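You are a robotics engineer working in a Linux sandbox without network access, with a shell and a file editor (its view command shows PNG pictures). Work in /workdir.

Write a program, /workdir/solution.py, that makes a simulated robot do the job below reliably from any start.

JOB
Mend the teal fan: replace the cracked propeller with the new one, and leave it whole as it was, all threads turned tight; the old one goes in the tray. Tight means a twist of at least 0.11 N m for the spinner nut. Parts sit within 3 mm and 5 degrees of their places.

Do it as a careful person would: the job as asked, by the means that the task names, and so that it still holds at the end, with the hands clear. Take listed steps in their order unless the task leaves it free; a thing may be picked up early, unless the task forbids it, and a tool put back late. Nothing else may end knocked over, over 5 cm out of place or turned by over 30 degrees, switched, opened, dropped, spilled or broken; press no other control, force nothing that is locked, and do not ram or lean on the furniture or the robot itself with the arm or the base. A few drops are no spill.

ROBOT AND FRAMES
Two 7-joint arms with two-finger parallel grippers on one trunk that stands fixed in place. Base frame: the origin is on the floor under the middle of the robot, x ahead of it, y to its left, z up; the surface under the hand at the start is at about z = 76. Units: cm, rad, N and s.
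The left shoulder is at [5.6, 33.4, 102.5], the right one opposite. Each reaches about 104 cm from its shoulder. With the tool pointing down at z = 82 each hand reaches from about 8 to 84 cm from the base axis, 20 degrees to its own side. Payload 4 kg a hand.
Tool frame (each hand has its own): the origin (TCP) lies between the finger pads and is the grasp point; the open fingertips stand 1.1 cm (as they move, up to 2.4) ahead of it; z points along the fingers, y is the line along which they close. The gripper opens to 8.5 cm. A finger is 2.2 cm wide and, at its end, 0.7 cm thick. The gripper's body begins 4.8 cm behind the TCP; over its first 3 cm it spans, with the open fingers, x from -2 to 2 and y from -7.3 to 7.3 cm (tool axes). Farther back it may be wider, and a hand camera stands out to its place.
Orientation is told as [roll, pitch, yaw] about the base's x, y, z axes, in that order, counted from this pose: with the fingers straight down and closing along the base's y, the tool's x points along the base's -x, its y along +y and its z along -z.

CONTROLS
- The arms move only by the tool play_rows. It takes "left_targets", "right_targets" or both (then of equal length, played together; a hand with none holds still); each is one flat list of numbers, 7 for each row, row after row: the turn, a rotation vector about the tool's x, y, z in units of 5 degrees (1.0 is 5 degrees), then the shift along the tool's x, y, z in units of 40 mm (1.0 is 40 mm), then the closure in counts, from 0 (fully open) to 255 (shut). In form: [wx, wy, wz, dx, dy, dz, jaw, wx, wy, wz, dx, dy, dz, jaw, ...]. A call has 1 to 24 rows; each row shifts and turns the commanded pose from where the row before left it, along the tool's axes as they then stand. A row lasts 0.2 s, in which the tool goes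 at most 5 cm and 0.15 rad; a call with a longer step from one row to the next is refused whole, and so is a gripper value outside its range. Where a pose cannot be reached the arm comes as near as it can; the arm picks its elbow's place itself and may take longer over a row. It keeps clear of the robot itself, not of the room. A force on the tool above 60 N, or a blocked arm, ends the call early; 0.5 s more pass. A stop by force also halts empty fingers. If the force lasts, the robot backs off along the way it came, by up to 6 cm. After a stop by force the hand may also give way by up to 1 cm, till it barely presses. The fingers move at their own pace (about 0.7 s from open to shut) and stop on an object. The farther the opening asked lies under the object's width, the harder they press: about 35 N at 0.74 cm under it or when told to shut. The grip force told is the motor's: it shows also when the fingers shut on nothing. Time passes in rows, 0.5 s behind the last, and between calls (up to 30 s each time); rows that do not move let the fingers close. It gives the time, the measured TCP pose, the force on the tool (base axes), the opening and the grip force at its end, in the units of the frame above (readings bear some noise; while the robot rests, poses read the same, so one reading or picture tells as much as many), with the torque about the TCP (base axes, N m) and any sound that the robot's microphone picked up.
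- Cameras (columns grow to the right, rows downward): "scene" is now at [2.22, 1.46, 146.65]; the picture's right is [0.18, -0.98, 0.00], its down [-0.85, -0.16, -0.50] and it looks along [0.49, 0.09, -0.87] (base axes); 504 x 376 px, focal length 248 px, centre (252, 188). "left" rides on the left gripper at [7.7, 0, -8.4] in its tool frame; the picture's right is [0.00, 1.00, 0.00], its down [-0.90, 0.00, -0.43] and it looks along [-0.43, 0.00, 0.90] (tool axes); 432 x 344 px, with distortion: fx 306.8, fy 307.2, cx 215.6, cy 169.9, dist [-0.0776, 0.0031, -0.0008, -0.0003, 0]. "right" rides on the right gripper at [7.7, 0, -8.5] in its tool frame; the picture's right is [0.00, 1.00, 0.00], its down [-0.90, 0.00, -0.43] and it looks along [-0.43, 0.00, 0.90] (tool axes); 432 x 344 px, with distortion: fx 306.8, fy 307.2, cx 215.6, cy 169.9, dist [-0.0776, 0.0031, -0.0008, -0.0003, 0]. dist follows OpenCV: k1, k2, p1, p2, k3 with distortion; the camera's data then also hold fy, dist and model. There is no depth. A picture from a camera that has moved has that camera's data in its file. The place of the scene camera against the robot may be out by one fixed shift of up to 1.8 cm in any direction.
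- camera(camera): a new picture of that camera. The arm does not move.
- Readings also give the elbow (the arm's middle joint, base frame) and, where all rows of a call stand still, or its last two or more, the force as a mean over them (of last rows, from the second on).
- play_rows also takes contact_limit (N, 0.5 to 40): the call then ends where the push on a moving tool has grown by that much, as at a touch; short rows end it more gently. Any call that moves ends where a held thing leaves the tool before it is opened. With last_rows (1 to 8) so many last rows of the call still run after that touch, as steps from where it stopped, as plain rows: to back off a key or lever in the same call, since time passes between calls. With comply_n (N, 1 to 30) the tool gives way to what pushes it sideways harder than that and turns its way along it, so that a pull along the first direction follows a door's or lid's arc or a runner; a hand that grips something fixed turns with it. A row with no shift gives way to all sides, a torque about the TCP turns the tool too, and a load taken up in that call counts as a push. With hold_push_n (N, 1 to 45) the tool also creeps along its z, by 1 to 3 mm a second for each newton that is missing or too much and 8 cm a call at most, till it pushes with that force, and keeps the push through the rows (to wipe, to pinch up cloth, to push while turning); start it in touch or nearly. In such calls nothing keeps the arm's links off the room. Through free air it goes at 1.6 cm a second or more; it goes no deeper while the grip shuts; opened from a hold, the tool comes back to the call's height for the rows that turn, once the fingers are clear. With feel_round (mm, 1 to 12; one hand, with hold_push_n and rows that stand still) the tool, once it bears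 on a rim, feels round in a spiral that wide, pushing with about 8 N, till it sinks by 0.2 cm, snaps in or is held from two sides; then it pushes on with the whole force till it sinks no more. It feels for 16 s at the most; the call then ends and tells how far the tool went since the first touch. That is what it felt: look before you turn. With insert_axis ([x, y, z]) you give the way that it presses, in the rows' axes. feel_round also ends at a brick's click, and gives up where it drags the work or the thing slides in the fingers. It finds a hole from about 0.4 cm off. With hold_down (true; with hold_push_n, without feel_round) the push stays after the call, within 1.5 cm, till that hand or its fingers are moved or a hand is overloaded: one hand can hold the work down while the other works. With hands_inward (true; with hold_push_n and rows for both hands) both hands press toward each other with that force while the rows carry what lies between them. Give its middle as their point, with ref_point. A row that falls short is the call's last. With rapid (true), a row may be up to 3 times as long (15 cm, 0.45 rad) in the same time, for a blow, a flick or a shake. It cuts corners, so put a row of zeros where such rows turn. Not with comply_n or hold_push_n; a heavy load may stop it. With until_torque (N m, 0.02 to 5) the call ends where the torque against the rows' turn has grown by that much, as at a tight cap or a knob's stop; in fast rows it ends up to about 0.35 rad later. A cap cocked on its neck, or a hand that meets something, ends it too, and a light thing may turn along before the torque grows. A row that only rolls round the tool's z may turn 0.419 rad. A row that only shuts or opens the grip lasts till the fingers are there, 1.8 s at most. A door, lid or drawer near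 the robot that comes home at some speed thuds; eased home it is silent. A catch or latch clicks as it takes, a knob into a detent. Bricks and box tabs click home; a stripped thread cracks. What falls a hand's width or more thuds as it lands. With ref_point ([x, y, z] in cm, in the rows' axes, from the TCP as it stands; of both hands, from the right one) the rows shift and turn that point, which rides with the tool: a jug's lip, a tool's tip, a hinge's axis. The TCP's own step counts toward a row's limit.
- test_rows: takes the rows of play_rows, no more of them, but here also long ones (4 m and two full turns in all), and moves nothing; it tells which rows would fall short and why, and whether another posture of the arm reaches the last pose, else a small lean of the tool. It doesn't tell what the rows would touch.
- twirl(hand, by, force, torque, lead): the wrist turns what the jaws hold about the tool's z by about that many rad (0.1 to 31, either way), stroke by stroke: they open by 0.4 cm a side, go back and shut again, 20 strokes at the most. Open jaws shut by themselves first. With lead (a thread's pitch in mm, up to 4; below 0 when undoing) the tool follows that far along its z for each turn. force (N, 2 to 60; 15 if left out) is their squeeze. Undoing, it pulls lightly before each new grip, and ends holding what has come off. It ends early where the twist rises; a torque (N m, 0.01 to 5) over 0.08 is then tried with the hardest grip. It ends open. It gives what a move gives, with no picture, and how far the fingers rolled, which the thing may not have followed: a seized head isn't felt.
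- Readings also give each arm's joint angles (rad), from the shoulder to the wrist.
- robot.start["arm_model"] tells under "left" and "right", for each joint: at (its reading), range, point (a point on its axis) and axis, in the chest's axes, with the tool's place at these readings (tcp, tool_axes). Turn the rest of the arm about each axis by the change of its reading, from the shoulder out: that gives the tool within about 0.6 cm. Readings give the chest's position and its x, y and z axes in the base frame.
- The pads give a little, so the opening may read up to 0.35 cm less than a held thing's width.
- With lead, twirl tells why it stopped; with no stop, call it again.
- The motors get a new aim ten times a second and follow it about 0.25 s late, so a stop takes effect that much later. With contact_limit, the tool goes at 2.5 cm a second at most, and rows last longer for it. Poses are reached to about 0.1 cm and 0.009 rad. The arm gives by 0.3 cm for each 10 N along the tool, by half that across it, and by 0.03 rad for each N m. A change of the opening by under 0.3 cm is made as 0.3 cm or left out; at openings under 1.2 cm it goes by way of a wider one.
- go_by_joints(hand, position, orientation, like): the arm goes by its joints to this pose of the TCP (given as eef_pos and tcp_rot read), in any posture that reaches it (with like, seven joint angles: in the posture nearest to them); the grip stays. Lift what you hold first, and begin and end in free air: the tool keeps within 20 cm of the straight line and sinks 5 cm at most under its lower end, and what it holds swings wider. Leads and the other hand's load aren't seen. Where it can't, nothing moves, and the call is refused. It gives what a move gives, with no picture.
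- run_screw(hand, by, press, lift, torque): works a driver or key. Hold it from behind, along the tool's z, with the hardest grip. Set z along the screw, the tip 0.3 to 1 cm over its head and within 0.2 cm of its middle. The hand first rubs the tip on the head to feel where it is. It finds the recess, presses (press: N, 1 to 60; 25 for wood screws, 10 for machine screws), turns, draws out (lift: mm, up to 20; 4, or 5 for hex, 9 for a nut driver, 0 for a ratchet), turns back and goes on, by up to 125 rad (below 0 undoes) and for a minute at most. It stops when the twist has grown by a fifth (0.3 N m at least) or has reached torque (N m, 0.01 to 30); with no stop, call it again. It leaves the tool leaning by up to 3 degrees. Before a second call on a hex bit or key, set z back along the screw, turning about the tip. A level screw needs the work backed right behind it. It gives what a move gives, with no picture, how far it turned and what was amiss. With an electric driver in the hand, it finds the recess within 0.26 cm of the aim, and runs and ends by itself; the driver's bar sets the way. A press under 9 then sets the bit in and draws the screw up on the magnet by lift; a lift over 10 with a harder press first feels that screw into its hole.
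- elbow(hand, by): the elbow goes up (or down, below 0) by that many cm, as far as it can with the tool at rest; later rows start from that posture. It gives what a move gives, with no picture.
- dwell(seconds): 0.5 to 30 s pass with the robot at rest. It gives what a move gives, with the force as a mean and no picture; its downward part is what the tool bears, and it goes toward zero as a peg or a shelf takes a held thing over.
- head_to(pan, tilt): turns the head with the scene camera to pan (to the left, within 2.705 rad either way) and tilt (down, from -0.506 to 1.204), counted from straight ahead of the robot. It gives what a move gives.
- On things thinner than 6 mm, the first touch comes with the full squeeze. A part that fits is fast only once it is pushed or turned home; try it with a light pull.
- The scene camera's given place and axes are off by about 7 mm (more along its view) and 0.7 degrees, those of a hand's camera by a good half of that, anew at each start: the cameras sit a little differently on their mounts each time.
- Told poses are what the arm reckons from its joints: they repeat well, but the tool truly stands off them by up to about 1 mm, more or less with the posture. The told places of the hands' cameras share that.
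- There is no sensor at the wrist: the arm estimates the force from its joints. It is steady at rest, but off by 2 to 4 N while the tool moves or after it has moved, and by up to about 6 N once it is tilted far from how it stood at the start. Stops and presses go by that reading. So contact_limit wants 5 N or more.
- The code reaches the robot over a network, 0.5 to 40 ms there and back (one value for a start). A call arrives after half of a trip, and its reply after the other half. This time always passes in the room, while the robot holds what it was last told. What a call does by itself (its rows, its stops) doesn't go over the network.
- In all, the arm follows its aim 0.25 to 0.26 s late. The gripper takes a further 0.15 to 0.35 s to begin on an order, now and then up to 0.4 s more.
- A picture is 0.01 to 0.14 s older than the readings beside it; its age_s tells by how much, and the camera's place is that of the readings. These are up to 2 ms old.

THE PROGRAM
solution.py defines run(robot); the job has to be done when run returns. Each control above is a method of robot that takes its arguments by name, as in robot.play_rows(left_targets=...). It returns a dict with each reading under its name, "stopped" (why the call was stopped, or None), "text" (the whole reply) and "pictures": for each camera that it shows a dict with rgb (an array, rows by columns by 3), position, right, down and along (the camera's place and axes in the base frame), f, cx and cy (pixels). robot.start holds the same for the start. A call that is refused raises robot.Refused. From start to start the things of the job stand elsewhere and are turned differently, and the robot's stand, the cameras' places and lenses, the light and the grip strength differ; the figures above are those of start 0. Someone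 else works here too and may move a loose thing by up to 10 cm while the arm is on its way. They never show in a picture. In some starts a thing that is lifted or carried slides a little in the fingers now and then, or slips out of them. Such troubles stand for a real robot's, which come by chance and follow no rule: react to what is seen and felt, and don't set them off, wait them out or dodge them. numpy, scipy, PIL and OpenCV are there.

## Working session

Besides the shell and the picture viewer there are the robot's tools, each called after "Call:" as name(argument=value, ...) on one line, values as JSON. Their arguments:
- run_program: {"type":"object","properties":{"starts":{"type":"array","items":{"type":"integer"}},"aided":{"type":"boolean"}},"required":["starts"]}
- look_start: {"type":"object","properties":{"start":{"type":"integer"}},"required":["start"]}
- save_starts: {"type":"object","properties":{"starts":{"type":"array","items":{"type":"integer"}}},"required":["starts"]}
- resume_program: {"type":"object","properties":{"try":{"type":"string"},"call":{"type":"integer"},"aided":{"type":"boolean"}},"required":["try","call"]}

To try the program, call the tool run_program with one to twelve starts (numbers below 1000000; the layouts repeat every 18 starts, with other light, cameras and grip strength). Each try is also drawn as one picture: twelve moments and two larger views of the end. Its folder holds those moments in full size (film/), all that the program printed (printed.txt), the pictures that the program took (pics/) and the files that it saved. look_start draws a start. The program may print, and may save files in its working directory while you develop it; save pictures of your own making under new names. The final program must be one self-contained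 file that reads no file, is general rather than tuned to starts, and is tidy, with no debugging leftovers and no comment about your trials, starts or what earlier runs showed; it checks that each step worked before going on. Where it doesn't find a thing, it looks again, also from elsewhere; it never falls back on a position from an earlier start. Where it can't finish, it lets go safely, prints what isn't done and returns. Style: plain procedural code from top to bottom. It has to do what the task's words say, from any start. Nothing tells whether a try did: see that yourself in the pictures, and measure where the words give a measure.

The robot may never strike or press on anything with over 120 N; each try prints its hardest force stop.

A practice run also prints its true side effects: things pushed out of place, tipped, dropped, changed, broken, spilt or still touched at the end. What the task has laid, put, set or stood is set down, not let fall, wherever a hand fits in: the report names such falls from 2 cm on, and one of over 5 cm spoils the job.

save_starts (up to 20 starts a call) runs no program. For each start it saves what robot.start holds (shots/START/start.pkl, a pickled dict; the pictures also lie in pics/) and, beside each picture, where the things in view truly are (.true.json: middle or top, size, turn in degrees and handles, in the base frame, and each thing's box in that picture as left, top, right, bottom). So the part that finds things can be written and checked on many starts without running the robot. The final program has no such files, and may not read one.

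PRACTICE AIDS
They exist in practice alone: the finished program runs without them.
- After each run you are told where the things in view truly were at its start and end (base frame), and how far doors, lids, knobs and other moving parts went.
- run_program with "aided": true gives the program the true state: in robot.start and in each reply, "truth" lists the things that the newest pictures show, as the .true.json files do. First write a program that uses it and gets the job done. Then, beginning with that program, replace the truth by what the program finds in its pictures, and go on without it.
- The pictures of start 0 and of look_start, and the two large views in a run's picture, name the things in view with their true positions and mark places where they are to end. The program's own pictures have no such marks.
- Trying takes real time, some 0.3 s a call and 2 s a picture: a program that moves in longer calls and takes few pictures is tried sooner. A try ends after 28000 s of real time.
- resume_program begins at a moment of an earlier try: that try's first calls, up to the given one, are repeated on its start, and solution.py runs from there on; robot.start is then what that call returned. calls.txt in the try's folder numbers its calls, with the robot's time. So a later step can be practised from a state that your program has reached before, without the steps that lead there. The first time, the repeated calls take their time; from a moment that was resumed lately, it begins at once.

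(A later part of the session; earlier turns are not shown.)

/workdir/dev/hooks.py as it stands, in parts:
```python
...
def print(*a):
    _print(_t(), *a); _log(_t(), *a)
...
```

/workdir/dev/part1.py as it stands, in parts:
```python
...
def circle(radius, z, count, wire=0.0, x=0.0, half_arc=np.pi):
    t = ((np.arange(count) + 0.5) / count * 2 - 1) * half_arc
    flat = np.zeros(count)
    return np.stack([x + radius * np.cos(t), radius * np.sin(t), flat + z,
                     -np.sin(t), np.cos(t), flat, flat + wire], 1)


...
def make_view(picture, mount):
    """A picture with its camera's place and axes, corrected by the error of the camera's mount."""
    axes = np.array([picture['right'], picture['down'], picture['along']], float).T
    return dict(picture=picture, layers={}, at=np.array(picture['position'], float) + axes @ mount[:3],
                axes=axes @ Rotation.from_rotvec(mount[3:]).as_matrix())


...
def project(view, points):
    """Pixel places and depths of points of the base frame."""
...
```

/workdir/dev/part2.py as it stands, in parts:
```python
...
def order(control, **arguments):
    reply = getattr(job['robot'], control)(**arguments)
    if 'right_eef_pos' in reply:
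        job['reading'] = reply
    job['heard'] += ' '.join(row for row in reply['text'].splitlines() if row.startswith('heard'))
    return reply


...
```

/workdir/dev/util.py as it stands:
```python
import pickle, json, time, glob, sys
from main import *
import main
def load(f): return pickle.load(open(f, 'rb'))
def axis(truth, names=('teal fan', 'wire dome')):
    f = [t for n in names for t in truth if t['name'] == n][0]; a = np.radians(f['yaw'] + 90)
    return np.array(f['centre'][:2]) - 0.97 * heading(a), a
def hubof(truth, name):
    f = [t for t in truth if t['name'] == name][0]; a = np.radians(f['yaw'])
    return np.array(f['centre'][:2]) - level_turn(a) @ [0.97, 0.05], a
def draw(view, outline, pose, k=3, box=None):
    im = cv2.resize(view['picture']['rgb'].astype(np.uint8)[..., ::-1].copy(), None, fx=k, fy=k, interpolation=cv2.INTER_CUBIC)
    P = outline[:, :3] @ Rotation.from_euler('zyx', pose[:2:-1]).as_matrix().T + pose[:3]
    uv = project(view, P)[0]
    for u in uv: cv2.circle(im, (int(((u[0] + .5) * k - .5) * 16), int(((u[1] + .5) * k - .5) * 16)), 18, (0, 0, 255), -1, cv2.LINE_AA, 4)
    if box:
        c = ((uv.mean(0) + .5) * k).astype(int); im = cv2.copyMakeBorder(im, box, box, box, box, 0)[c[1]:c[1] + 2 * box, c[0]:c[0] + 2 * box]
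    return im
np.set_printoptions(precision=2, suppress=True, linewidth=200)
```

```bash
cd /workdir && echo == 6; grep -n -m1 -B7 -A12 "Setback" runs/022_start6/log.txt | cut -c1-230; echo == 16;  grep -n -m1 -B5 -A5 "Setback" runs/022_start16/log.txt | cut -c1-230; echo == 23;  grep -n -m1 -B4 -A5 "Setback" runs/022_start23/log.txt | cut -c1-230; echo == 28; grep -n -m1 -B12 -A8 "Setback" runs/022_start28/log.txt | cut -c1-230; grep -n -B4 -A3 "Setback: the left" runs/022_start28/log.txt | cut -c1-230
```

```text
== 6
70-    [652s #224] measure_fan right 057_right_measure_fan score 0.57 fan [ 36.05 -16.67] 6.79 err [-0.09 -0.05] -0.2 tilt 0
71-    [652s #224] sits_right True new propeller score 0.76 off [0.08 0.07 0.03] pose [ 36.13 -16.6   89.25] err [-0.07 -0.03  0.05] yawerr 0.4 tilt 0
72-[652s #224] STEP screw_on ['spinner nut']
73-    [661s #229] measure_fan right 059_right_measure_fan score 0.58 fan [ 36.04 -16.67] 6.78 err [-0.1  -0.05] -0.2 tilt 0
74-    [670s #233] pin_down spinner nut 060_right_reach_for score 0.74 pose [ 47.68 -63.44  76.  ] err [-0.02  0.26  0.  ] yawerr 0.0 tilt 0
75-    [676s #237] look_in_hand 061_right_look_in_hand score 0.74 slid 0.02 in hand [-0.03 -0.04  3.11] pose [ 47.7  -63.43  76.  ] err [-0.    0.27  0.  ] yawerr 0.0 tilt 0
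76-    [682s #240] play_rows right [40.24, -33.27, 102.41] [0.003, 0.001, -2.403] w 0.0 F [0.1, 0.6, 1.5] heard: thud | stopped in row 10 (right hand): the held thing left the tool; the commanded pose is now the measured one 
77:[684s #241] Setback: the spinner nut has slipped out of the fingers
78-    [685s #243] pin_down spinner nut 062_right_find score 0.65 pose [ 39.36 -33.67  76.  ] err [-0.14  0.03  0.  ] yawerr 0.0 tilt 180
79-    [695s #248] measure_fan right 064_right_measure_fan score 0.55 fan [ 36.06 -16.68] 6.76 err [-0.08 -0.06] -0.2 tilt 0
80-    [706s #252] pin_down spinner nut 065_right_reach_for score 0.49 NONE pose [ 39.16 -33.47  76.  ] err [-0.34  0.23  0.  ] yawerr 0.0 tilt 180
81-[706s #252] Setback: the spinner nut isn't where it was
82-    [714s #257] pin_down spinner nut 066_right_find score 0.65 pose [ 39.34 -33.67  76.  ] err [-0.16  0.03  0.  ] yawerr 0.0 tilt 180
83-    [722s #261] measure_fan right 068_right_measure_fan score 0.56 fan [ 36.07 -16.68] 6.78 err [-0.07 -0.06] -0.2 tilt 0
84-    [733s #265] pin_down spinner nut 069_right_reach_for score 0.49 NONE pose [ 39.14 -33.47  76.  ] err [-0.36  0.23  0.  ] yawerr 0.0 tilt 180
85-[733s #265] Setback: the spinner nut isn't where it was
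86-    [741s #270] pin_down spinner nut 070_right_find score 0.64 pose [ 39.33 -33.66  76.  ] err [-0.17  0.04  0.  ] yawerr 0.0 tilt 180
87-    [749s #274] measure_fan right 072_right_measure_fan score 0.56 fan [ 36.07 -16.69] 6.72 err [-0.07 -0.08] -0.3 tilt 0
88-    [758s #279] pin_down spinner nut 073_right_reach_for score 0.49 NONE pose [ 39.13 -33.46  76.  ] err [-0.37  0.24  0.  ] yawerr 0.0 tilt 180
89-[758s #279] Setback: the spinner nut isn't where it was
== 16
62-    [580s #191] pin_down cracked propeller 049_left__empty_seat score 0.64 pose [40.71 -8.13 89.22] err [  8.05 -30.63  12.82] yawerr -17.0 tilt 0
63-    [585s #194] find_tray [32.75 22.5  79.4   0.    0.    0.1 ] true [[32.8, 22.5, 77.7]]
64-[588s #195] STEP put_on ['new propeller']
65-    [597s #199] measure_fan right 052_right_measure_fan score 0.73 fan [42.04 -9.3 ] 17.96 err [0.06 0.  ] -0.0 tilt 0
66-    [606s #204] pin_down new propeller 053_right_reach_for score 0.87 pose [ 33.87 -39.86  76.  ] err [ 0.04 -0.04  0.  ] yawerr 2.0 tilt 0
67:[615s #208] Setback: the fingers didn't close on the new propeller
68-    [626s #214] measure_fan right 055_right_measure_fan score 0.72 fan [42.03 -9.29] 17.98 err [0.05 0.01] -0.0 tilt 0
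69-    [633s #218] pin_down new propeller 056_right_reach_for score 0.64 pose [ 39.79 -34.83  76.  ] err [ 0.05 -0.03  0.  ] yawerr -2.0 tilt 0
70-    [640s #222] pin_down new propeller 057_right_reach_for score 0.88 pose [ 39.79 -34.85  76.  ] err [ 0.05 -0.04  0.  ] yawerr 2.0 tilt 0
71-    [647s #226] look_in_hand 058_right_look_in_hand score 0.76 slid 0.08 in hand [-0.09  0.05  4.23] pose [ 39.83 -34.92  76.  ] err [ 0.08 -0.02  0.  ] yawerr 2.0 tilt 0
72-    [655s #231] look_in_hand 059_right_look_in_hand score 0.85 slid 0.03 in hand [-0.08  0.08  4.23] pose [42.05 -9.35 95.64] err [-0.03 -0.07  0.04] yawerr 2.3 tilt 0
== 23
97-    [952s #282] sits_right True dome score 0.84 off [ 0.   -0.02  0.01] pose [46.87 -8.07 91.79] err [ 0.01 -0.01  0.09] yawerr -0.1 tilt 0
98-[952s #282] STEP click_on ['far clip']
99-    [959s #286] measure_fan right 073_right_measure_fan score 0.72 fan [46.88 -8.05] 15.93 err [0.12 0.01] -0.1 tilt 0
100-    [970s #290] pin_down far clip 074_right_reach_for score 0.74 pose [ 62.97 -31.    76.  ] err [ 0.07 -0.    0.  ] yawerr 0.0 tilt 0
101:[977s #294] Setback: the fingers didn't close on the far clip
102-    [988s #300] measure_fan right 076_right_measure_fan score 0.69 fan [46.9  -8.07] 15.87 err [0.13 0.  ] -0.1 tilt 0
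103-    [1000s #305] pin_down far clip 077_right_reach_for score 0.78 pose [ 56.25 -37.88  76.  ] err [-0.05 -0.08  0.  ] yawerr 0.0 tilt 0
104-    [1006s #309] pin_down far clip 078_right_reach_for score 0.75 pose [ 56.27 -37.8   76.  ] err [-0.03 -0.    0.  ] yawerr 0.0 tilt 0
105-    [1012s #313] look_in_hand 079_right_look_in_hand score 0.74 slid 0.12 in hand [-0.05  0.04  2.8 ] pose [ 56.38 -37.76  76.  ] err [ 0.08 -0.06  0.  ] yawerr 0.0 tilt 1
106-    [1021s #318] look_in_hand 080_right_look_in_hand score 0.7 slid 0.04 in hand [-0.02  0.07  2.8 ] pose [59.14 -4.62 95.63] err [-0.06 -0.02  0.03] yawerr 0.0 tilt 1
== 28
109-    [1023s #321] play_rows right [47.32, -17.54, 96.08] [0.009, 0.002, 2.773] w 1.84 F [1.0, -1.0, 1.0] stopped in row 9 (right hand): touch 
110-    [1025s #322] play_rows right [47.36, -17.54, 96.05] [0.009, 0.002, 2.773] w 1.84 F [0.8, -0.1, 0.1] stopped in row 6 (right hand): touch 
111-    [1026s #324] look_in_hand 079_right_look_in_hand score 0.76 slid 0.07 in hand [-0.34 -0.03  2.79] pose [ 47.03 -17.46  94.2 ] err [-0.27  0.14  0.  ] yawerr 0.0 tilt 8
112-    [1030s #326] play_rows right [47.26, -17.64, 96.06] [0.0, 0.002, 2.782] w 1.84 F [1.1, 0.2, 1.3] stopped in row 9 (right hand): touch 
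113-    [1032s #327] play_rows right [47.33, -17.63, 95.88] [-0.002, 0.007, 2.78] w 1.84 F [0.9, 0.9, -1.5] stopped in row 7 (right hand): touch 
114-    [1034s #329] look_in_hand 080_right_look_in_hand score 0.63 slid 0.17 in hand [-0.5   0.01  2.79] pose [ 46.82 -17.43  94.27] err [-0.28  0.17  0.07] yawerr 0.0 tilt 18
115-    [1037s #331] play_rows right [47.36, -17.74, 95.91] [-0.002, -0.002, 2.772] w 1.84 F [-0.2, -0.1, 1.5] stopped in row 10 (right hand): touch 
116-    [1039s #332] play_rows right [47.42, -17.75, 95.71] [-0.002, 0.004, 2.771] w 1.84 F [0.1, -0.2, 0.4] stopped in row 7 (right hand): touch 
117-    [1039s #332] lower_onto far clip off [-0.1   0.06  0.44]
118-    [1042s #333] play_rows right [47.45, -17.67, 95.4] [-0.009, 0.01, 2.771] w 1.84 F [1.0, 1.8, 1.0] stopped in row 11 (right hand): touch 
119-    [1046s #334] play_rows right [47.54, -17.78, 94.79] [-0.005, 0.007, 2.77] w 1.8 F [1.8, 1.3, -0.2] stopped in row 15 (right hand): touch 
120-    [1049s #335] play_rows right [47.52, -17.74, 94.71] [-0.001, 0.005, 2.775] w 1.8 F [1.8, 3.9, 1.8] stopped in row 12 (right hand): touch 
121:[1052s #337] Setback: the far clip doesn't click home
122-    [1054s #340] pin_down far clip 081_right_reach_for score 0.7 pose [ 46.72 -17.35  92.48] err [-0.08  0.05 -0.02] yawerr 0.0 tilt 0
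123-    [1062s #344] play_rows right [46.75, -17.38, 95.09] [-0.002, 0.003, 2.773] w 1.84 F [-1.5, -0.5, 0.5] heard: snap | stopped in row 9 (right hand): touch 
124-[1064s #346] STEP click_on ['right clip']
125-    [1072s #351] measure_fan right 083_right_measure_fan score 0.7 fan [ 34.85 -12.95] -21.11 err [-0.04 -0.1 ] -0.1 tilt 0
126-    [1081s #355] pin_down right clip 084_right_reach_for score 0.72 pose [ 24.44 -58.9   76.  ] err [-0.06  0.    0.  ] yawerr 0.0 tilt 0
127-    [1087s #359] look_in_hand 085_right_look_in_hand score 0.7 slid 0.10 in hand [-0.08 -0.    2.78] pose [ 24.36 -58.95  76.  ] err [-0.14 -0.05  0.  ] yawerr 0.0 tilt 0
128-    [1096s #364] look_in_hand 086_right_look_in_hand score 0.75 slid 0.02 in hand [-0.08  0.02  2.78] pose [ 24.95 -21.    95.56] err [-0.05 -0.1  -0.04] yawerr 0.0 tilt 0
129-    [1096s #364] find_post [ 25.16 -20.85] from model [0.19 0.08] score 0.73
135-    [1120s #377] measure_fan right 088_right_measure_fan score 0.69 fan [ 34.91 -12.91] -21.09 err [ 0.02 -0.06] -0.1 tilt 0
136-    [1128s #381] pin_down left clip 089_right_reach_for score 0.76 pose [ 53.08 -42.7   76.  ] err [-0.02 -0.    0.  ] yawerr 0.0 tilt 0
137-    [1134s #385] look_in_hand 090_right_look_in_hand score 0.75 slid 0.10 in hand [0.01 0.01 2.79] pose [ 53.17 -42.73  76.  ] err [ 0.07 -0.13  0.  ] yawerr 0.0 tilt 1
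138-    [1143s #390] look_in_hand 091_right_look_in_hand score 0.77 slid 0.35 in hand [0.36 0.05 2.79] pose [32.86 -0.01 95.61] err [-0.04  0.29  0.51] yawerr 0.0 tilt 0
139:[1143s #390] Setback: the left clip has slid in the fingers
140-    [1143s #390] free_place left clip [ 53.   -42.85]
141-    [1156s #395] play_rows right [53.11, -43.2, 79.32] [0.007, -0.004, -1.019] w 1.84 F [0.5, 0.6, 1.6] stopped in row 11 (right hand): touch 
142-    [1159s #398] pin_down left clip 092_right_set_down score 0.76 pose [ 53.12 -43.17  76.  ] err [ 0.02 -0.07  0.  ] yawerr 0.0 tilt 0
```

```bash
cd /workdir && echo == 17; sed -n '/come off/,$p' runs/022_start17/log.txt | grep -v "measure_fan\|free_place" | cut -c1-200 | head -75; grep -h -A1 "EMPTY SEAT" runs/022_start*/log.txt | grep pin_down | awk '{for(i=1;i<=NF;i++) if($i=="score") print $4,$5,$(i+1)}' | sed 's/ [0-9]*_right__empty_seat//' | sort | awk '{k=$1" "($2 ~ /^[0-9]/ ? "" : $2); a[k]=a[k]" "$NF} END{for(k in a) print k, a[k]}'
```

```text
== 17
    [500s #144] twirl right [46.43, 0.56, 96.59] [0.007, 0.0, 0.9] w 3.26 F [2.1, 2.2, -0.3] fingers rolled: -4.014 | strokes: 2 | stopped: it has come off its thread and is still held STOP=it has com
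    [515s #151] play_rows right [41.93, -49.71, 80.61] [0.007, -0.004, -2.396] w 0.0 F [1.7, 1.0, -0.7] stopped in row 6 (right hand): the held thing left the tool; the commanded pose is now the measu
[516s #152] Setback: the spinner nut has slipped out of the fingers
    [522s #156] pin_down spinner nut 041_right_find score 0.83 pose [ 43.26 -51.38  76.  ] err [-0.04  0.02  0.  ] yawerr 0.0 tilt 0
[522s #156] STEP scrap ['cracked propeller']
    [530s #160] find_tray [37.5  30.75 79.4   0.    0.    0.  ] true [[37.5, 30.9, 77.7]]
    [544s #168] pin_down cracked propeller 045_left_reach_for score 0.7 pose [46.36  0.72 89.22] err [0.01 0.06 0.02] yawerr 2.0 tilt 0
    [551s #172] look_in_hand 046_left_look_in_hand score 0.62 slid 0.01 in hand [-0.02 -0.    4.24] pose [46.36  0.71 89.22] err [0.01 0.05 0.02] yawerr 2.0 tilt 0
    [568s #178] play_rows left [37.55, 30.74, 80.66] [0.0, 0.002, 2.398] w 3.81 F [-1.6, 0.8, -0.5] stopped in row 14 (left hand): touch 
    [571s #181] pin_down cracked propeller 047_left_set_down score 0.77 pose [37.52 30.79 76.4 ] err [-0.03  0.03  0.  ] yawerr 2.0 tilt 0
    EMPTY SEAT cracked propeller
    [578s #185] pin_down cracked propeller 048_left__empty_seat score 0.55 pose [45.22  1.84 89.22] err [  7.67 -28.92  12.82] yawerr 18.0 tilt 0
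    [583s #188] find_tray [37.5 31.  79.4  0.   0.   0. ] true [[37.5, 30.9, 77.7]]
[586s #189] STEP put_on ['new propeller']
    [604s #198] pin_down new propeller 052_right_reach_for score 0.88 pose [ 44.73 -32.85  76.  ] err [0.08 0.04 0.  ] yawerr 2.0 tilt 0
    [611s #202] look_in_hand 053_right_look_in_hand score 0.76 slid 0.05 in hand [-0.    0.04  4.17] pose [ 44.7  -32.88  76.  ] err [ 0.06 -0.1   0.  ] yawerr 2.0 tilt 0
    [619s #207] look_in_hand 054_right_look_in_hand score 0.69 slid 0.04 in hand [-0.01 -0.    4.17] pose [46.37  0.62 95.65] err [0.06 0.02 0.05] yawerr -1.4 tilt 0
[619s #207] Setback: the fan isn't where it was
    [633s #212] play_rows right [33.12, -57.38, 80.19] [-0.001, 0.002, -2.402] w 3.71 F [0.9, 2.5, 0.9] stopped in row 15 (right hand): touch 
    [636s #215] pin_down new propeller 055_right_set_down score 0.78 pose [ 33.15 -57.41  76.  ] err [-0.03 -0.03  0.  ] yawerr 2.0 tilt 0
    EMPTY SEAT new propeller
    [645s #219] pin_down new propeller 056_right__empty_seat score 0.52 pose [45.69  0.02 89.22] err [12.51 57.4  13.22] yawerr 35.0 tilt 0
    [664s #228] pin_down new propeller 059_right_reach_for score 0.78 pose [ 33.19 -57.36  76.  ] err [0.01 0.02 0.  ] yawerr 1.0 tilt 0
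    [670s #230] play_rows right [33.34, -57.44, 80.84] [0.016, 0.0, -2.402] w 5.88 F [1.1, 2.5, 5.0] stopped in row 11 (right hand): touch 
[670s #230] Setback: the fingers met something on their way down to the new propeller
    [692s #240] pin_down new propeller 062_right_reach_for score 0.78 pose [ 34.43 -60.1   76.  ] err [ 0.05 -0.02  0.  ] yawerr 0.0 tilt 0
    [694s #242] pin_down new propeller 063_right_reach_for score 0.77 pose [ 34.42 -60.13  76.  ] err [ 0.05 -0.04  0.  ] yawerr 1.0 tilt 0
    [702s #246] look_in_hand 064_right_look_in_hand score 0.72 slid 0.14 in hand [-0.    0.07  4.29] pose [ 34.53 -60.22  76.  ] err [ 0.05 -0.03  0.  ] yawerr 1.0 tilt 0
    [711s #251] look_in_hand 065_right_look_in_hand score 0.76 slid 0.07 in hand [-0.04  0.01  4.29] pose [46.41  0.62 95.62] err [ 0.01 -0.01  0.02] yawerr 0.6 tilt 0
[711s #251] Setback: the fan isn't where it was
    [725s #256] play_rows right [33.09, -57.23, 80.3] [-0.002, 0.003, -2.4] w 3.67 F [2.7, 1.3, -0.7] stopped in row 15 (right hand): touch 
    [728s #259] pin_down new propeller 066_right_set_down score 0.78 pose [ 33.13 -57.24  76.  ] err [ 0.06 -0.04  0.  ] yawerr 3.0 tilt 0
    EMPTY SEAT new propeller
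    [737s #263] pin_down new propeller 067_right__empty_seat score 0.52 pose [45.04 -0.63 89.22] err [11.97 56.57 13.22] yawerr 34.0 tilt 0
    [756s #272] pin_down new propeller 070_right_reach_for score 0.78 pose [ 33.14 -57.2   76.  ] err [ 0.08 -0.    0.  ] yawerr 1.0 tilt 0
    [762s #276] look_in_hand 071_right_look_in_hand score 0.72 slid 0.06 in hand [-0.04  0.01  4.23] pose [ 33.1  -57.23  76.  ] err [ 0.03 -0.03  0.  ] yawerr 1.0 tilt 0
    [772s #281] look_in_hand 072_right_look_in_hand score 0.62 slid 0.44 in hand [ 0.37 -0.15  4.23] pose [46.22  1.05 95.67] err [-0.18  0.42  0.77] yawerr -0.4 tilt 0
[772s #281] Setback: the new propeller has slid in the fingers
    [785s #286] play_rows right [32.8, -57.7, 80.96] [0.0, -0.004, -2.396] w 3.67 F [1.1, 2.4, 2.0] stopped in row 9 (right hand): touch 
    [788s #289] pin_down new propeller 073_right_set_down score 0.78 pose [ 32.77 -57.77  76.  ] err [ 0.02 -0.04  0.  ] yawerr 1.0 tilt 0
    EMPTY SEAT new propeller
    [797s #293] pin_down new propeller 074_right__empty_seat score 0.52 pose [45.7   0.01 89.22] err [12.95 57.74 13.22] yawerr 32.0 tilt 0
    [815s #302] pin_down new propeller 077_right_reach_for score 0.79 pose [ 32.78 -57.72  76.  ] err [0.03 0.01 0.  ] yawerr 1.0 tilt 0
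    [823s #306] look_in_hand 078_right_look_in_hand score 0.7 slid 0.07 in hand [-0.1   0.05  4.24] pose [ 32.74 -57.78  76.  ] err [-0.01 -0.05  0.  ] yawerr 1.0 tilt 0
    [832s #311] look_in_hand 079_right_look_in_hand score 0.79 slid 0.08 in hand [-0.17  0.02  4.24] pose [46.43  0.61 95.63] err [ 0.04 -0.14  0.03] yawerr 1.7 tilt 0
[832s #311] Setback: the fan isn't where it was
    [846s #316] play_rows right [33.15, -57.21, 80.22] [0.0, -0.002, -2.395] w 3.67 F [2.0, 2.7, 2.4] stopped in row 13 (right hand): touch 
    [849s #319] pin_down new propeller 080_right_set_down score 0.76 pose [ 33.11 -57.31  76.  ] err [ 0.06 -0.08  0.  ] yawerr 1.0 tilt 0
    EMPTY SEAT new propeller
    [858s #323] pin_down new propeller 081_right__empty_seat score 0.54 pose [45.17 -0.56 89.22] err [12.12 56.67 13.22] yawerr 32.0 tilt 0
    [876s #332] pin_down new propeller 084_right_reach_for score 0.8 pose [ 33.15 -57.25  76.  ] err [ 0.09 -0.02  0.  ] yawerr 1.0 tilt 0
    [884s #336] look_in_hand 085_right_look_in_hand score 0.7 slid 0.04 in hand [-0.04  0.02  4.26] pose [ 33.14 -57.29  76.  ] err [-0.01  0.04  0.  ] yawerr 1.0 tilt 0
    [893s #341] look_in_hand 086_right_look_in_hand score 0.79 slid 0.11 in hand [-0.15  0.05  4.26] pose [46.44  0.52 95.67] err [ 0.04 -0.11 -0.03] yawerr 0.9 tilt 0
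[893s #341] Setback: the fan isn't where it was
    [907s #346] play_rows right [33.1, -57.22, 80.24] [-0.002, 0.0, -2.402] w 3.67 F [1.6, 2.0, 2.1] stopped in row 13 (right hand): touch 
    [910s #349] pin_down new propeller 087_right_set_down score 0.76 pose [ 33.07 -57.29  76.  ] err [ 0.02 -0.06  0.  ] yawerr 1.0 tilt 0
    EMPTY SEAT new propeller
    [918s #353] pin_down new propeller 088_right__empty_seat score 0.58 pose [45.14 -0.71 89.22] err [12.09 56.52 13.22] yawerr 32.0 tilt 0
    [937s #362] pin_down new propeller 091_right_reach_for score 0.81 pose [ 33.07 -57.24  76.  ] err [ 0.02 -0.01  0.  ] yawerr 1.0 tilt 0
    [945s #366] look_in_hand 092_right_look_in_hand score 0.71 slid 0.02 in hand [0.02 0.02 4.31] pose [ 33.04 -57.25  76.  ] err [-0.01 -0.02  0.  ] yawerr 1.0 tilt 0
    [954s #371] look_in_hand 093_right_look_in_hand score 0.61 slid 0.29 in hand [ 0.31 -0.01  4.31] pose [46.37  0.96 95.68] err [-0.02  0.21  0.48] yawerr 1.4 tilt 0
[954s #371] Setback: the new propeller has slid in the fingers
    [968s #376] play_rows right [32.72, -57.57, 80.72] [0.004, 0.0, -2.4] w 3.67 F [-0.7, 0.8, 2.1] stopped in row 12 (right hand): touch 
    [971s #379] pin_down new propeller 094_right_set_down score 0.76 pose [ 32.79 -57.57  76.  ] err [ 0.04 -0.04  0.  ] yawerr 1.0 tilt 0
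    EMPTY SEAT new propeller
    [980s #383] pin_down new propeller 095_right__empty_seat score 0.59 pose [44.9  -0.55 89.22] err [12.15 56.98 13.22] yawerr 32.0 tilt 0
    [999s #392] pin_down new propeller 098_right_reach_for score 0.81 pose [ 32.8 -57.5  76. ] err [0.05 0.03 0.  ] yawerr 1.0 tilt 0
    [1006s #396] look_in_hand 099_right_look_in_hand score 0.7 slid 0.07 in hand [-0.02  0.01  4.28] pose [ 32.78 -57.56  76.  ] err [ 0.03 -0.04  0.  ] yawerr 1.0 tilt 0
    [1008s #397] play_rows right [32.79, -57.54, 83.27] [-0.002, -0.002, -2.407] w 2.58 F [1.2, 0.6, 0.4] stopped in row 5 (right hand): the held thing left the tool; the commanded pose is now the mea
[1010s #398] Setback: the new propeller has slipped out of the fingers
    [1015s #402] pin_down new propeller 100_right_find score 0.89 pose [ 33.22 -58.21  76.  ] err [0.06 0.02 0.  ] yawerr 1.0 tilt 0
    [1036s #411] pin_down new propeller 103_right_reach_for score 0.78 pose [ 33.2  -58.27  76.  ] err [ 0.05 -0.04  0.  ] yawerr 1.0 tilt 0
    [1044s #415] look_in_hand 104_right_look_in_hand score 0.73 slid 0.07 in hand [-0.07  0.05  4.27] pose [ 33.22 -58.34  76.  ] err [ 0.07 -0.01  0.  ] yawerr 1.0 tilt 0
    [1053s #420] look_in_hand 105_right_look_in_hand score 0.77 slid 0.03 in hand [-0.1   0.03  4.27] pose [46.34  0.6  95.67] err [ 0.05 -0.05  0.07] yawerr 1.4 tilt 0
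[1053s #420] Setback: the fan isn't where it was
new propeller  0.51 0.51 0.52 0.52 0.52 0.54 0.55 0.56 0.57 0.57 0.57 0.58 0.58 0.59
far clip  0.58 0.59 0.59 0.6 0.6 0.61 0.62 0.63 0.64 0.64 0.64 0.65
dome   0.13 0.13 0.14 0.14 0.15 0.15 0.15 0.15 0.15 0.17 0.17
cracked propeller  0.55 0.58 0.58 0.59 0.59 0.6 0.6 0.61 0.62 0.64
spinner nut  0.4 0.4 0.4 0.42 0.42 0.42 0.43 0.43 0.46 0.46
```

```bash
cd /workdir && grep -B2 -A2 "has slipped\|right clip has slid" runs/022_start33/log.txt | cut -c1-220; grep "slid" runs/022_start33/log.txt | grep look_in | awk '{for(i=1;i<=NF;i++) if($i=="slid" && $(i+1)>0.15) print}' | cut -c1-200; echo; sed -n 100,109p runs/022_start28/log.txt | cut -c1-200; grep -h -A1 "EMPTY SEAT far" runs/022_start*/log.txt | grep pin_down | cut -c1-150; grep -h "clip .*reach_for.* 92\.[0-9]" runs/022_start*/log.txt | awk '{for(i=1;i<=NF;i++) if($i=="score") printf "%s ", $(i+1)}'; cd dev; python3 - <<'E'
from util import *
fs=['../runs/022_start6/060_right_reach_for.pkl','../runs/022_start6/062_right_find.pkl','../runs/022_start6/065_right_reach_for.pkl','../runs/022_start17/041_right_find.pkl','../runs/022_start17/054_right_look_in_hand.pkl','../runs/022_start17/072_right_look_in_hand.pkl']
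ims=[cv2.resize(load(f)['pic']['rgb'][...,::-1].astype(np.uint8),None,fx=1.5,fy=1.5,interpolation=cv2.INTER_CUBIC) for f in fs]
cv2.imwrite('../v/a.png',np.vstack([np.hstack(ims[:3]),np.hstack(ims[3:])]))
E
```

```text
    [559s #177] look_in_hand 047_left_look_in_hand score 0.52 slid 0.05 in hand [-0.07  0.04  4.28] pose [50.63 -3.69 89.22] err [0.02 0.04 0.02] yawerr 0.0 tilt 0
    [561s #178] play_rows left [50.67, -3.81, 95.44] [-0.002, 0.002, 2.402] w 2.44 F [0.8, 1.1, -0.5] stopped in row 8 (left hand): the held thing left the tool; the commanded pose is now the measured one 
[563s #179] Setback: the cracked propeller has slipped out of the fingers
    [567s #183] pin_down cracked propeller 048_left_find score 0.68 pose [50.61 -3.74 89.22] err [ 0.01 -0.1   0.02] yawerr 0.0 tilt 0
    [573s #187] find_tray [37.   26.25 79.4   0.    0.    0.05] true [[36.9, 26.6, 77.7]]
--
    [716s #260] look_in_hand 067_right_look_in_hand score 0.77 slid 0.06 in hand [-0.01  0.03  4.31] pose [ 49.06 -59.21  76.  ] err [-0.1  -0.02  0.  ] yawerr 0.0 tilt 0
    [723s #263] play_rows right [50.13, -19.29, 102.44] [0.0, -0.005, -1.785] w 0.0 F [1.6, -1.0, -1.8] heard: thud | stopped in row 12 (right hand): the held thing left the tool; the commanded pose is now the measured o
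[724s #264] Setback: the new propeller has slipped out of the fingers
    [726s #266] pin_down new propeller 068_right_find score 0.87 pose [ 49.95 -23.52  76.  ] err [ 0.01 -0.08  0.  ] yawerr 0.0 tilt 0
    [735s #270] measure_fan right 070_right_measure_fan score 0.71 fan [50.66 -3.8 ] 1.81 err [ 0.03 -0.16] -0.2 tilt 0
--
    [1477s #551] look_in_hand 134_right_look_in_hand score 0.7 slid 0.06 in hand [0.   0.04 2.7 ] pose [ 56.   -42.83  76.  ] err [-0.1  -0.03  0.  ] yawerr 0.0 tilt 0
    [1485s #556] look_in_hand 135_right_look_in_hand score 0.67 slid 0.59 in hand [ 0.59 -0.01  2.7 ] pose [ 45.22 -14.65  95.57] err [0.22 0.45 0.77] yawerr 0.0 tilt 0
[1485s #556] Setback: the right clip has slid in the fingers
    [1485s #556] free_place right clip [ 35.   -26.28]
    [1496s #561] play_rows right [34.81, -26.8, 79.49] [0.003, 0.002, -2.065] w 1.85 F [0.1, 0.6, 0.4] stopped in row 8 (right hand): touch 
    [86s #47] look_in_hand 020_right_look_in_hand score 0.62 slid 0.29 in hand [0.33 0.04 2.74] pose [63.58 -3.35 92.3 ] err [ 0.28 -0.15  0.  ] yawerr 0.0 tilt 0
    [656s #230] look_in_hand 060_right_look_in_hand score 0.78 slid 0.16 in hand [-0.05  0.04  4.23] pose [ 47.34 -32.58  76.  ] err [-0.12 -0.09  0.  ] yawerr 0.0 tilt 0
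    [764s #284] look_in_hand 073_right_look_in_hand score 0.52 slid 0.28 in hand [-0.31  0.1   4.27] pose [50.7  -4.12 95.62] err [-0.02 -0.45  2.02] yawerr 0.2 tilt 11
    [946s #374] look_in_hand 094_right_look_in_hand score 0.65 slid 0.20 in hand [0.21 0.07 4.25] pose [50.65 -3.58 95.66] err [0.03 0.19 0.36] yawerr -0.2 tilt 0
    [1006s #404] look_in_hand 101_right_look_in_hand score 0.61 slid 0.41 in hand [ 0.38 -0.13  4.26] pose [50.57 -3.51 95.63] err [-0.05  0.38  0.63] yawerr -1.4 tilt 0
    [1485s #556] look_in_hand 135_right_look_in_hand score 0.67 slid 0.59 in hand [ 0.59 -0.01  2.7 ] pose [ 45.22 -14.65  95.57] err [0.22 0.45 0.77] yawerr 0.0 tilt 0

    [998s #304] look_in_hand 075_right_look_in_hand score 0.78 slid 0.09 in hand [-0.03 -0.    2.79] pose [ 51.08 -35.76  76.  ] err [-0.02  0.04  0.  ] yawerr 0.0 tilt 0
    [1005s #309] look_in_hand 076_right_look_in_hand score 0.74 slid 0.11 in hand [-0.14  0.    2.79] pose [ 46.71 -17.4   95.6 ] err [-0.19  0.1  -0.1 ] yawerr 0.0 tilt 0
    [1005s #309] find_post [ 47.06 -17.64] from model [ 0.28 -0.18] score 0.7
    [1009s #311] play_rows right [47.17, -17.66, 96.15] [0.0, -0.002, 2.773] w 1.84 F [-0.4, -1.8, 0.8] stopped in row 9 (right hand): touch 
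    [1011s #312] play_rows right [47.2, -17.65, 96.12] [0.0, -0.002, 2.775] w 1.84 F [-0.8, 0.6, -0.9] stopped in row 6 (right hand): touch 
    [1012s #314] look_in_hand 077_right_look_in_hand score 0.71 slid 0.06 in hand [-0.2  -0.03  2.79] pose [ 47.02 -17.59  94.19] err [-0.18  0.11 -0.11] yawerr 0.0 tilt 3
    [1016s #316] play_rows right [47.36, -17.75, 96.13] [0.009, -0.002, 2.773] w 1.84 F [0.6, -0.1, 0.3] stopped in row 10 (right hand): touch 
    [1018s #317] play_rows right [47.43, -17.75, 96.1] [0.009, 0.002, 2.773] w 1.84 F [0.2, -0.4, -0.3] stopped in row 6 (right hand): touch 
    [1020s #319] look_in_hand 078_right_look_in_hand score 0.74 slid 0.07 in hand [-0.26 -0.02  2.79] pose [ 47.14 -17.69  94.19] err [-0.26  0.11 -0.01] yawerr 0.0 tilt 6
    [1023s #321] play_rows right [47.32, -17.54, 96.08] [0.009, 0.002, 2.773] w 1.84 F [1.0, -1.0, 1.0] stopped in row 9 (right hand): touch 
    [112s #62] pin_down far clip 023_right__empty_seat score 0.6 pose [51.18 -7.95 92.48] err [19.98  9.85  0.18] yawerr 0.0 tilt 0
    [118s #62] pin_down far clip 023_right__empty_seat score 0.63 pose [ 61.65 -10.05  92.48] err [19.95 -9.65  0.18] yawerr 0.0 tilt 0
    [114s #62] pin_down far clip 023_right__empty_seat score 0.64 pose [54.46 -5.21 92.48] err [21.76 -4.51  0.18] yawerr 0.0 tilt 0
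    [116s #61] pin_down far clip 023_right__empty_seat score 0.64 pose [59.25 -1.88 92.48] err [ 16.85 -14.58   0.18] yawerr 0.0 tilt 0
    [116s #61] pin_down far clip 023_right__empty_seat score 0.64 pose [59.46 -4.37 92.48] err [21.66 -5.27  0.18] yawerr 0.0 tilt 0
    [123s #65] pin_down far clip 023_right__empty_seat score 0.62 pose [ 47.13 -17.53  92.48] err [-3.87 18.37 16.48] yawerr 0.0 tilt 0
    [116s #62] pin_down far clip 023_right__empty_seat score 0.58 pose [63.84 -3.22 92.48] err [19.14 11.68  0.18] yawerr 0.0 tilt 0
    [118s #64] pin_down far clip 023_right__empty_seat score 0.65 pose [51.79  5.47 92.48] err [20.69 -8.23  0.18] yawerr 0.0 tilt 0
    [113s #63] pin_down far clip 023_right__empty_seat score 0.61 pose [52.67 -8.93 92.48] err [ 19.77 -10.43   0.18] yawerr 0.0 tilt 0
    [125s #65] pin_down far clip 023_right__empty_seat score 0.59 pose [ 49.1  -15.04  92.48] err [20.5  -8.54  0.18] yawerr 0.0 tilt 0
    [134s #65] pin_down far clip 023_right__empty_seat score 0.59 pose [ 46.66 -22.49  92.48] err [-6.34 18.71 16.48] yawerr 0.0 tilt 0
    [116s #64] pin_down far clip 023_right__empty_seat score 0.6 pose [52.61 -2.17 92.48] err [-4.39 20.43 16.48] yawerr 0.0 tilt 0
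0.76 0.75 0.69 0.74 0.78 0.75 0.74 0.81 0.72 0.73 0.78 0.69 0.71 0.77 0.7 0.72 0.72 0.74 0.7 0.75 0.75 0.74 0.72 0.76 0.68 0.71 0.74 0.68 0.74 0.76 0.72 0.76 0.76 0.72 0.75 0.77 0.73 
```

View /workdir/v/a.png

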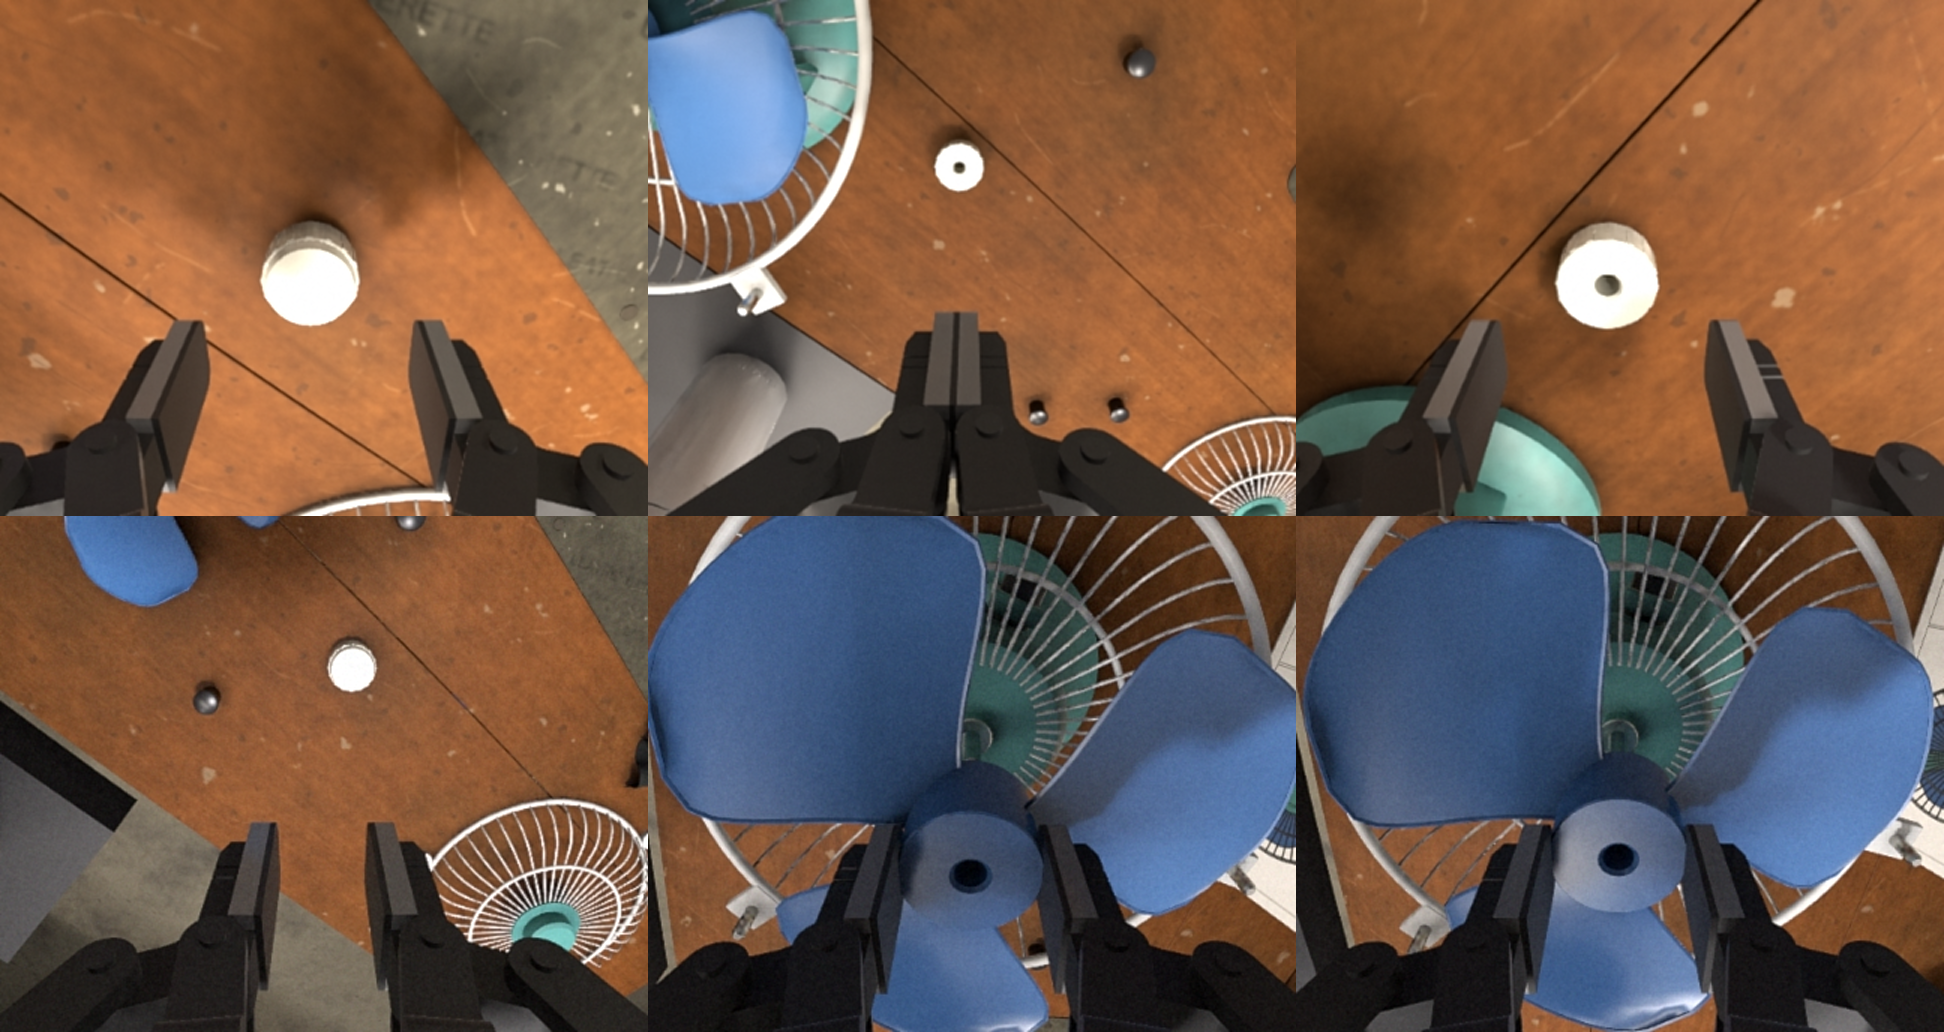

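```bash
cd /workdir/dev && cat > t13.py <<'E'
from util import *
import re
tiles=[]; E=[]
for d in sorted(glob.glob('../runs/02[02]_start*')):
    lf=d+'/log.txt' if glob.glob(d+'/log.txt') else d+'/printed.txt'
    L=open(lf).read().split('\n')
    for i,l in enumerate(L):
        if 'find_post' in l and 'RAISED' not in l:
            name=re.search(r'look_in_hand (\S+)',L[i-1]).group(1); D=load(f'{d}/{name}.pkl'); v=make_view(D['pic'],D['mount'])
            got=np.array(re.search(r'find_post \[(.*?)\]',l).group(1).split(),float); off=np.array(re.search(r'model \[(.*?)\]',l).group(1).split(),float)
            model=got-off
            # where the clip was when it clicked
            j=next((k for k in range(i,len(L)) if 'snap' in L[k]),None)
            tcp=np.array(re.search(r'right \[(.*?)\]',L[j]).group(1).split(','),float)
            pose=np.array(re.search(r'pose \[(.*?)\]',L[i-1]).group(1).split(),float); r=D['r']
            clip=tcp[:2]+pose[:2]-np.array(r['right_eef_pos'][:2])
            n=sum('touch' in x for x in L[i:j])
            print(d[-11:],name[:3],'post-model',off,'click-model',clip-model,'click-post',clip-got,'touches',n)
            E.append([*(clip-model),*(clip-got)])
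            k=5; im=cv2.resize(v['picture']['rgb'].astype(np.uint8)[...,::-1].copy(),None,fx=k,fy=k,interpolation=cv2.INTER_CUBIC)
            for p,c in ((got,(0,0,255)),(model,(0,255,0))):
                u=(project(v,np.array([*p,93.6]))[0]+.5)*k-.5; cv2.circle(im,(int(u[0]),int(u[1])),3,c,-1)
            u=((project(v,np.array([*model,92.8]))[0]+.5)*k).astype(int); t=im[u[1]-130:u[1]+130,u[0]-120:u[0]+120].copy(); cv2.putText(t,d[-11:]+' '+name[:3],(3,14),0,0.5,(0,255,255)); tiles.append(t)
print(np.sqrt(np.mean(np.square(E),0)))
tiles=tiles[-32:]; tiles+=[tiles[0]*0]*(32-len(tiles))
cv2.imwrite('../v/a.png',np.vstack([np.hstack(tiles[i:i+8]) for i in range(0,32,8)]))
E
python3 t13.py
```

```text
/020_start1 067 post-model [-0.06 -0.01] click-model [-0.05 -0.02] click-post [ 0.01 -0.01] touches 1
/020_start1 072 post-model [-0.01 -0.12] click-model [-0.01 -0.17] click-post [-0.   -0.05] touches 1
/020_start1 077 post-model [-0.09 -0.05] click-model [-0.01 -0.12] click-post [ 0.08 -0.07] touches 1
020_start12 067 post-model [-0.15  0.  ] click-model [-0.13  0.03] click-post [0.02 0.03] touches 1
020_start12 072 post-model [-0.1   0.01] click-model [-0.11 -0.08] click-post [-0.01 -0.09] touches 1
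020_start12 077 post-model [-0.04  0.05] click-model [0.05 0.03] click-post [ 0.09 -0.02] touches 1
020_start14 067 post-model [ 0.12 -0.04] click-model [0.02 0.01] click-post [-0.1   0.05] touches 1
020_start14 073 post-model [ 0.04 -0.02] click-model [-0.   -0.06] click-post [-0.04 -0.04] touches 1
020_start14 078 post-model [-0.04 -0.01] click-model [ 0.02 -0.03] click-post [ 0.06 -0.02] touches 1
/020_start2 067 post-model [-0.11  0.03] click-model [-0.06  0.05] click-post [0.05 0.02] touches 1
/020_start2 072 post-model [-0.08 -0.02] click-model [-0.03 -0.04] click-post [ 0.05 -0.02] touches 1
/020_start2 077 post-model [-0.06  0.05] click-model [-0.05  0.07] click-post [0.01 0.02] touches 1
/020_start3 067 post-model [-0.03 -0.03] click-model [-0.05 -0.03] click-post [-0.02  0.  ] touches 1
/020_start3 072 post-model [ 0.04 -0.01] click-model [ 0.01 -0.06] click-post [-0.03 -0.05] touches 1
/020_start3 077 post-model [0.02 0.02] click-model [ 0.08 -0.06] click-post [ 0.06 -0.08] touches 1
/020_start4 067 post-model [-0.1  -0.01] click-model [-0.17 -0.02] click-post [-0.07 -0.01] touches 1
/020_start4 072 post-model [-0.02 -0.05] click-model [-0.02 -0.07] click-post [ 0.   -0.02] touches 1
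/020_start4 077 post-model [-0.22  0.04] click-model [0.03 0.05] click-post [0.25 0.01] touches 2
/020_start9 067 post-model [-0.01 -0.05] click-model [-0.08 -0.03] click-post [-0.07  0.02] touches 1
/020_start9 072 post-model [-0.01  0.04] click-model [-0.06 -0.01] click-post [-0.05 -0.05] touches 1
/020_start9 077 post-model [-0.    0.05] click-model [0.04 0.03] click-post [ 0.04 -0.02] touches 1
022_start13 076 post-model [-0.03 -0.11] click-model [-0.13 -0.04] click-post [-0.1   0.07] touches 1
022_start13 081 post-model [-0.14 -0.  ] click-model [-0.12  0.02] click-post [0.02 0.02] touches 1
022_start13 086 post-model [0.01 0.05] click-model [0.12 0.  ] click-post [ 0.11 -0.05] touches 2
022_start16 080 post-model [-0.03  0.01] click-model [-0.01 -0.  ] click-post [ 0.02 -0.01] touches 1
022_start16 085 post-model [ 0.02 -0.14] click-model [-0.04 -0.03] click-post [-0.06  0.11] touches 1
022_start16 090 post-model [0.03 0.1 ] click-model [0.11 0.14] click-post [0.08 0.04] touches 1
022_start23 080 post-model [-0.04 -0.01] click-model [-0.12 -0.05] click-post [-0.08 -0.04] touches 1
022_start23 085 post-model [-0.02 -0.04] click-model [-0.05 -0.06] click-post [-0.03 -0.02] touches 1
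022_start23 090 post-model [-0.03  0.04] click-model [0.01 0.01] click-post [ 0.04 -0.03] touches 1
022_start28 076 post-model [ 0.28 -0.18] click-model [-0.15  0.12] click-post [-0.43  0.3 ] touches 13
022_start28 086 post-model [0.19 0.08] click-model [0.22 0.08] click-post [0.03 0.  ] touches 2
022_start28 097 post-model [0.01 0.02] click-model [ 0.06 -0.01] click-post [ 0.05 -0.03] touches 2
022_start33 129 post-model [-0.02  0.04] click-model [-0.05  0.15] click-post [-0.03  0.11] touches 1
022_start33 141 post-model [-0.07 -0.07] click-model [-0.08 -0.16] click-post [-0.01 -0.09] touches 1
022_start33 146 post-model [-0.08 -0.03] click-model [-0.05 -0.05] click-post [ 0.03 -0.02] touches 1
022_start36 076 post-model [-0.02 -0.07] click-model [-0.06 -0.05] click-post [-0.04  0.02] touches 1
022_start36 081 post-model [-0.04 -0.13] click-model [-0.03 -0.11] click-post [0.01 0.02] touches 1
022_start36 086 post-model [-0.1  -0.04] click-model [ 0.01 -0.09] click-post [ 0.11 -0.05] touches 1
/022_start8 076 post-model [ 0.13 -0.01] click-model [0.03 0.05] click-post [-0.1   0.06] touches 2
/022_start8 081 post-model [0.04 0.11] click-model [0.01 0.04] click-post [-0.03 -0.07] touches 2
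/022_start8 086 post-model [0.   0.15] click-model [0.07 0.09] click-post [ 0.07 -0.06] touches 2
[0.08 0.07 0.09 0.07]
```

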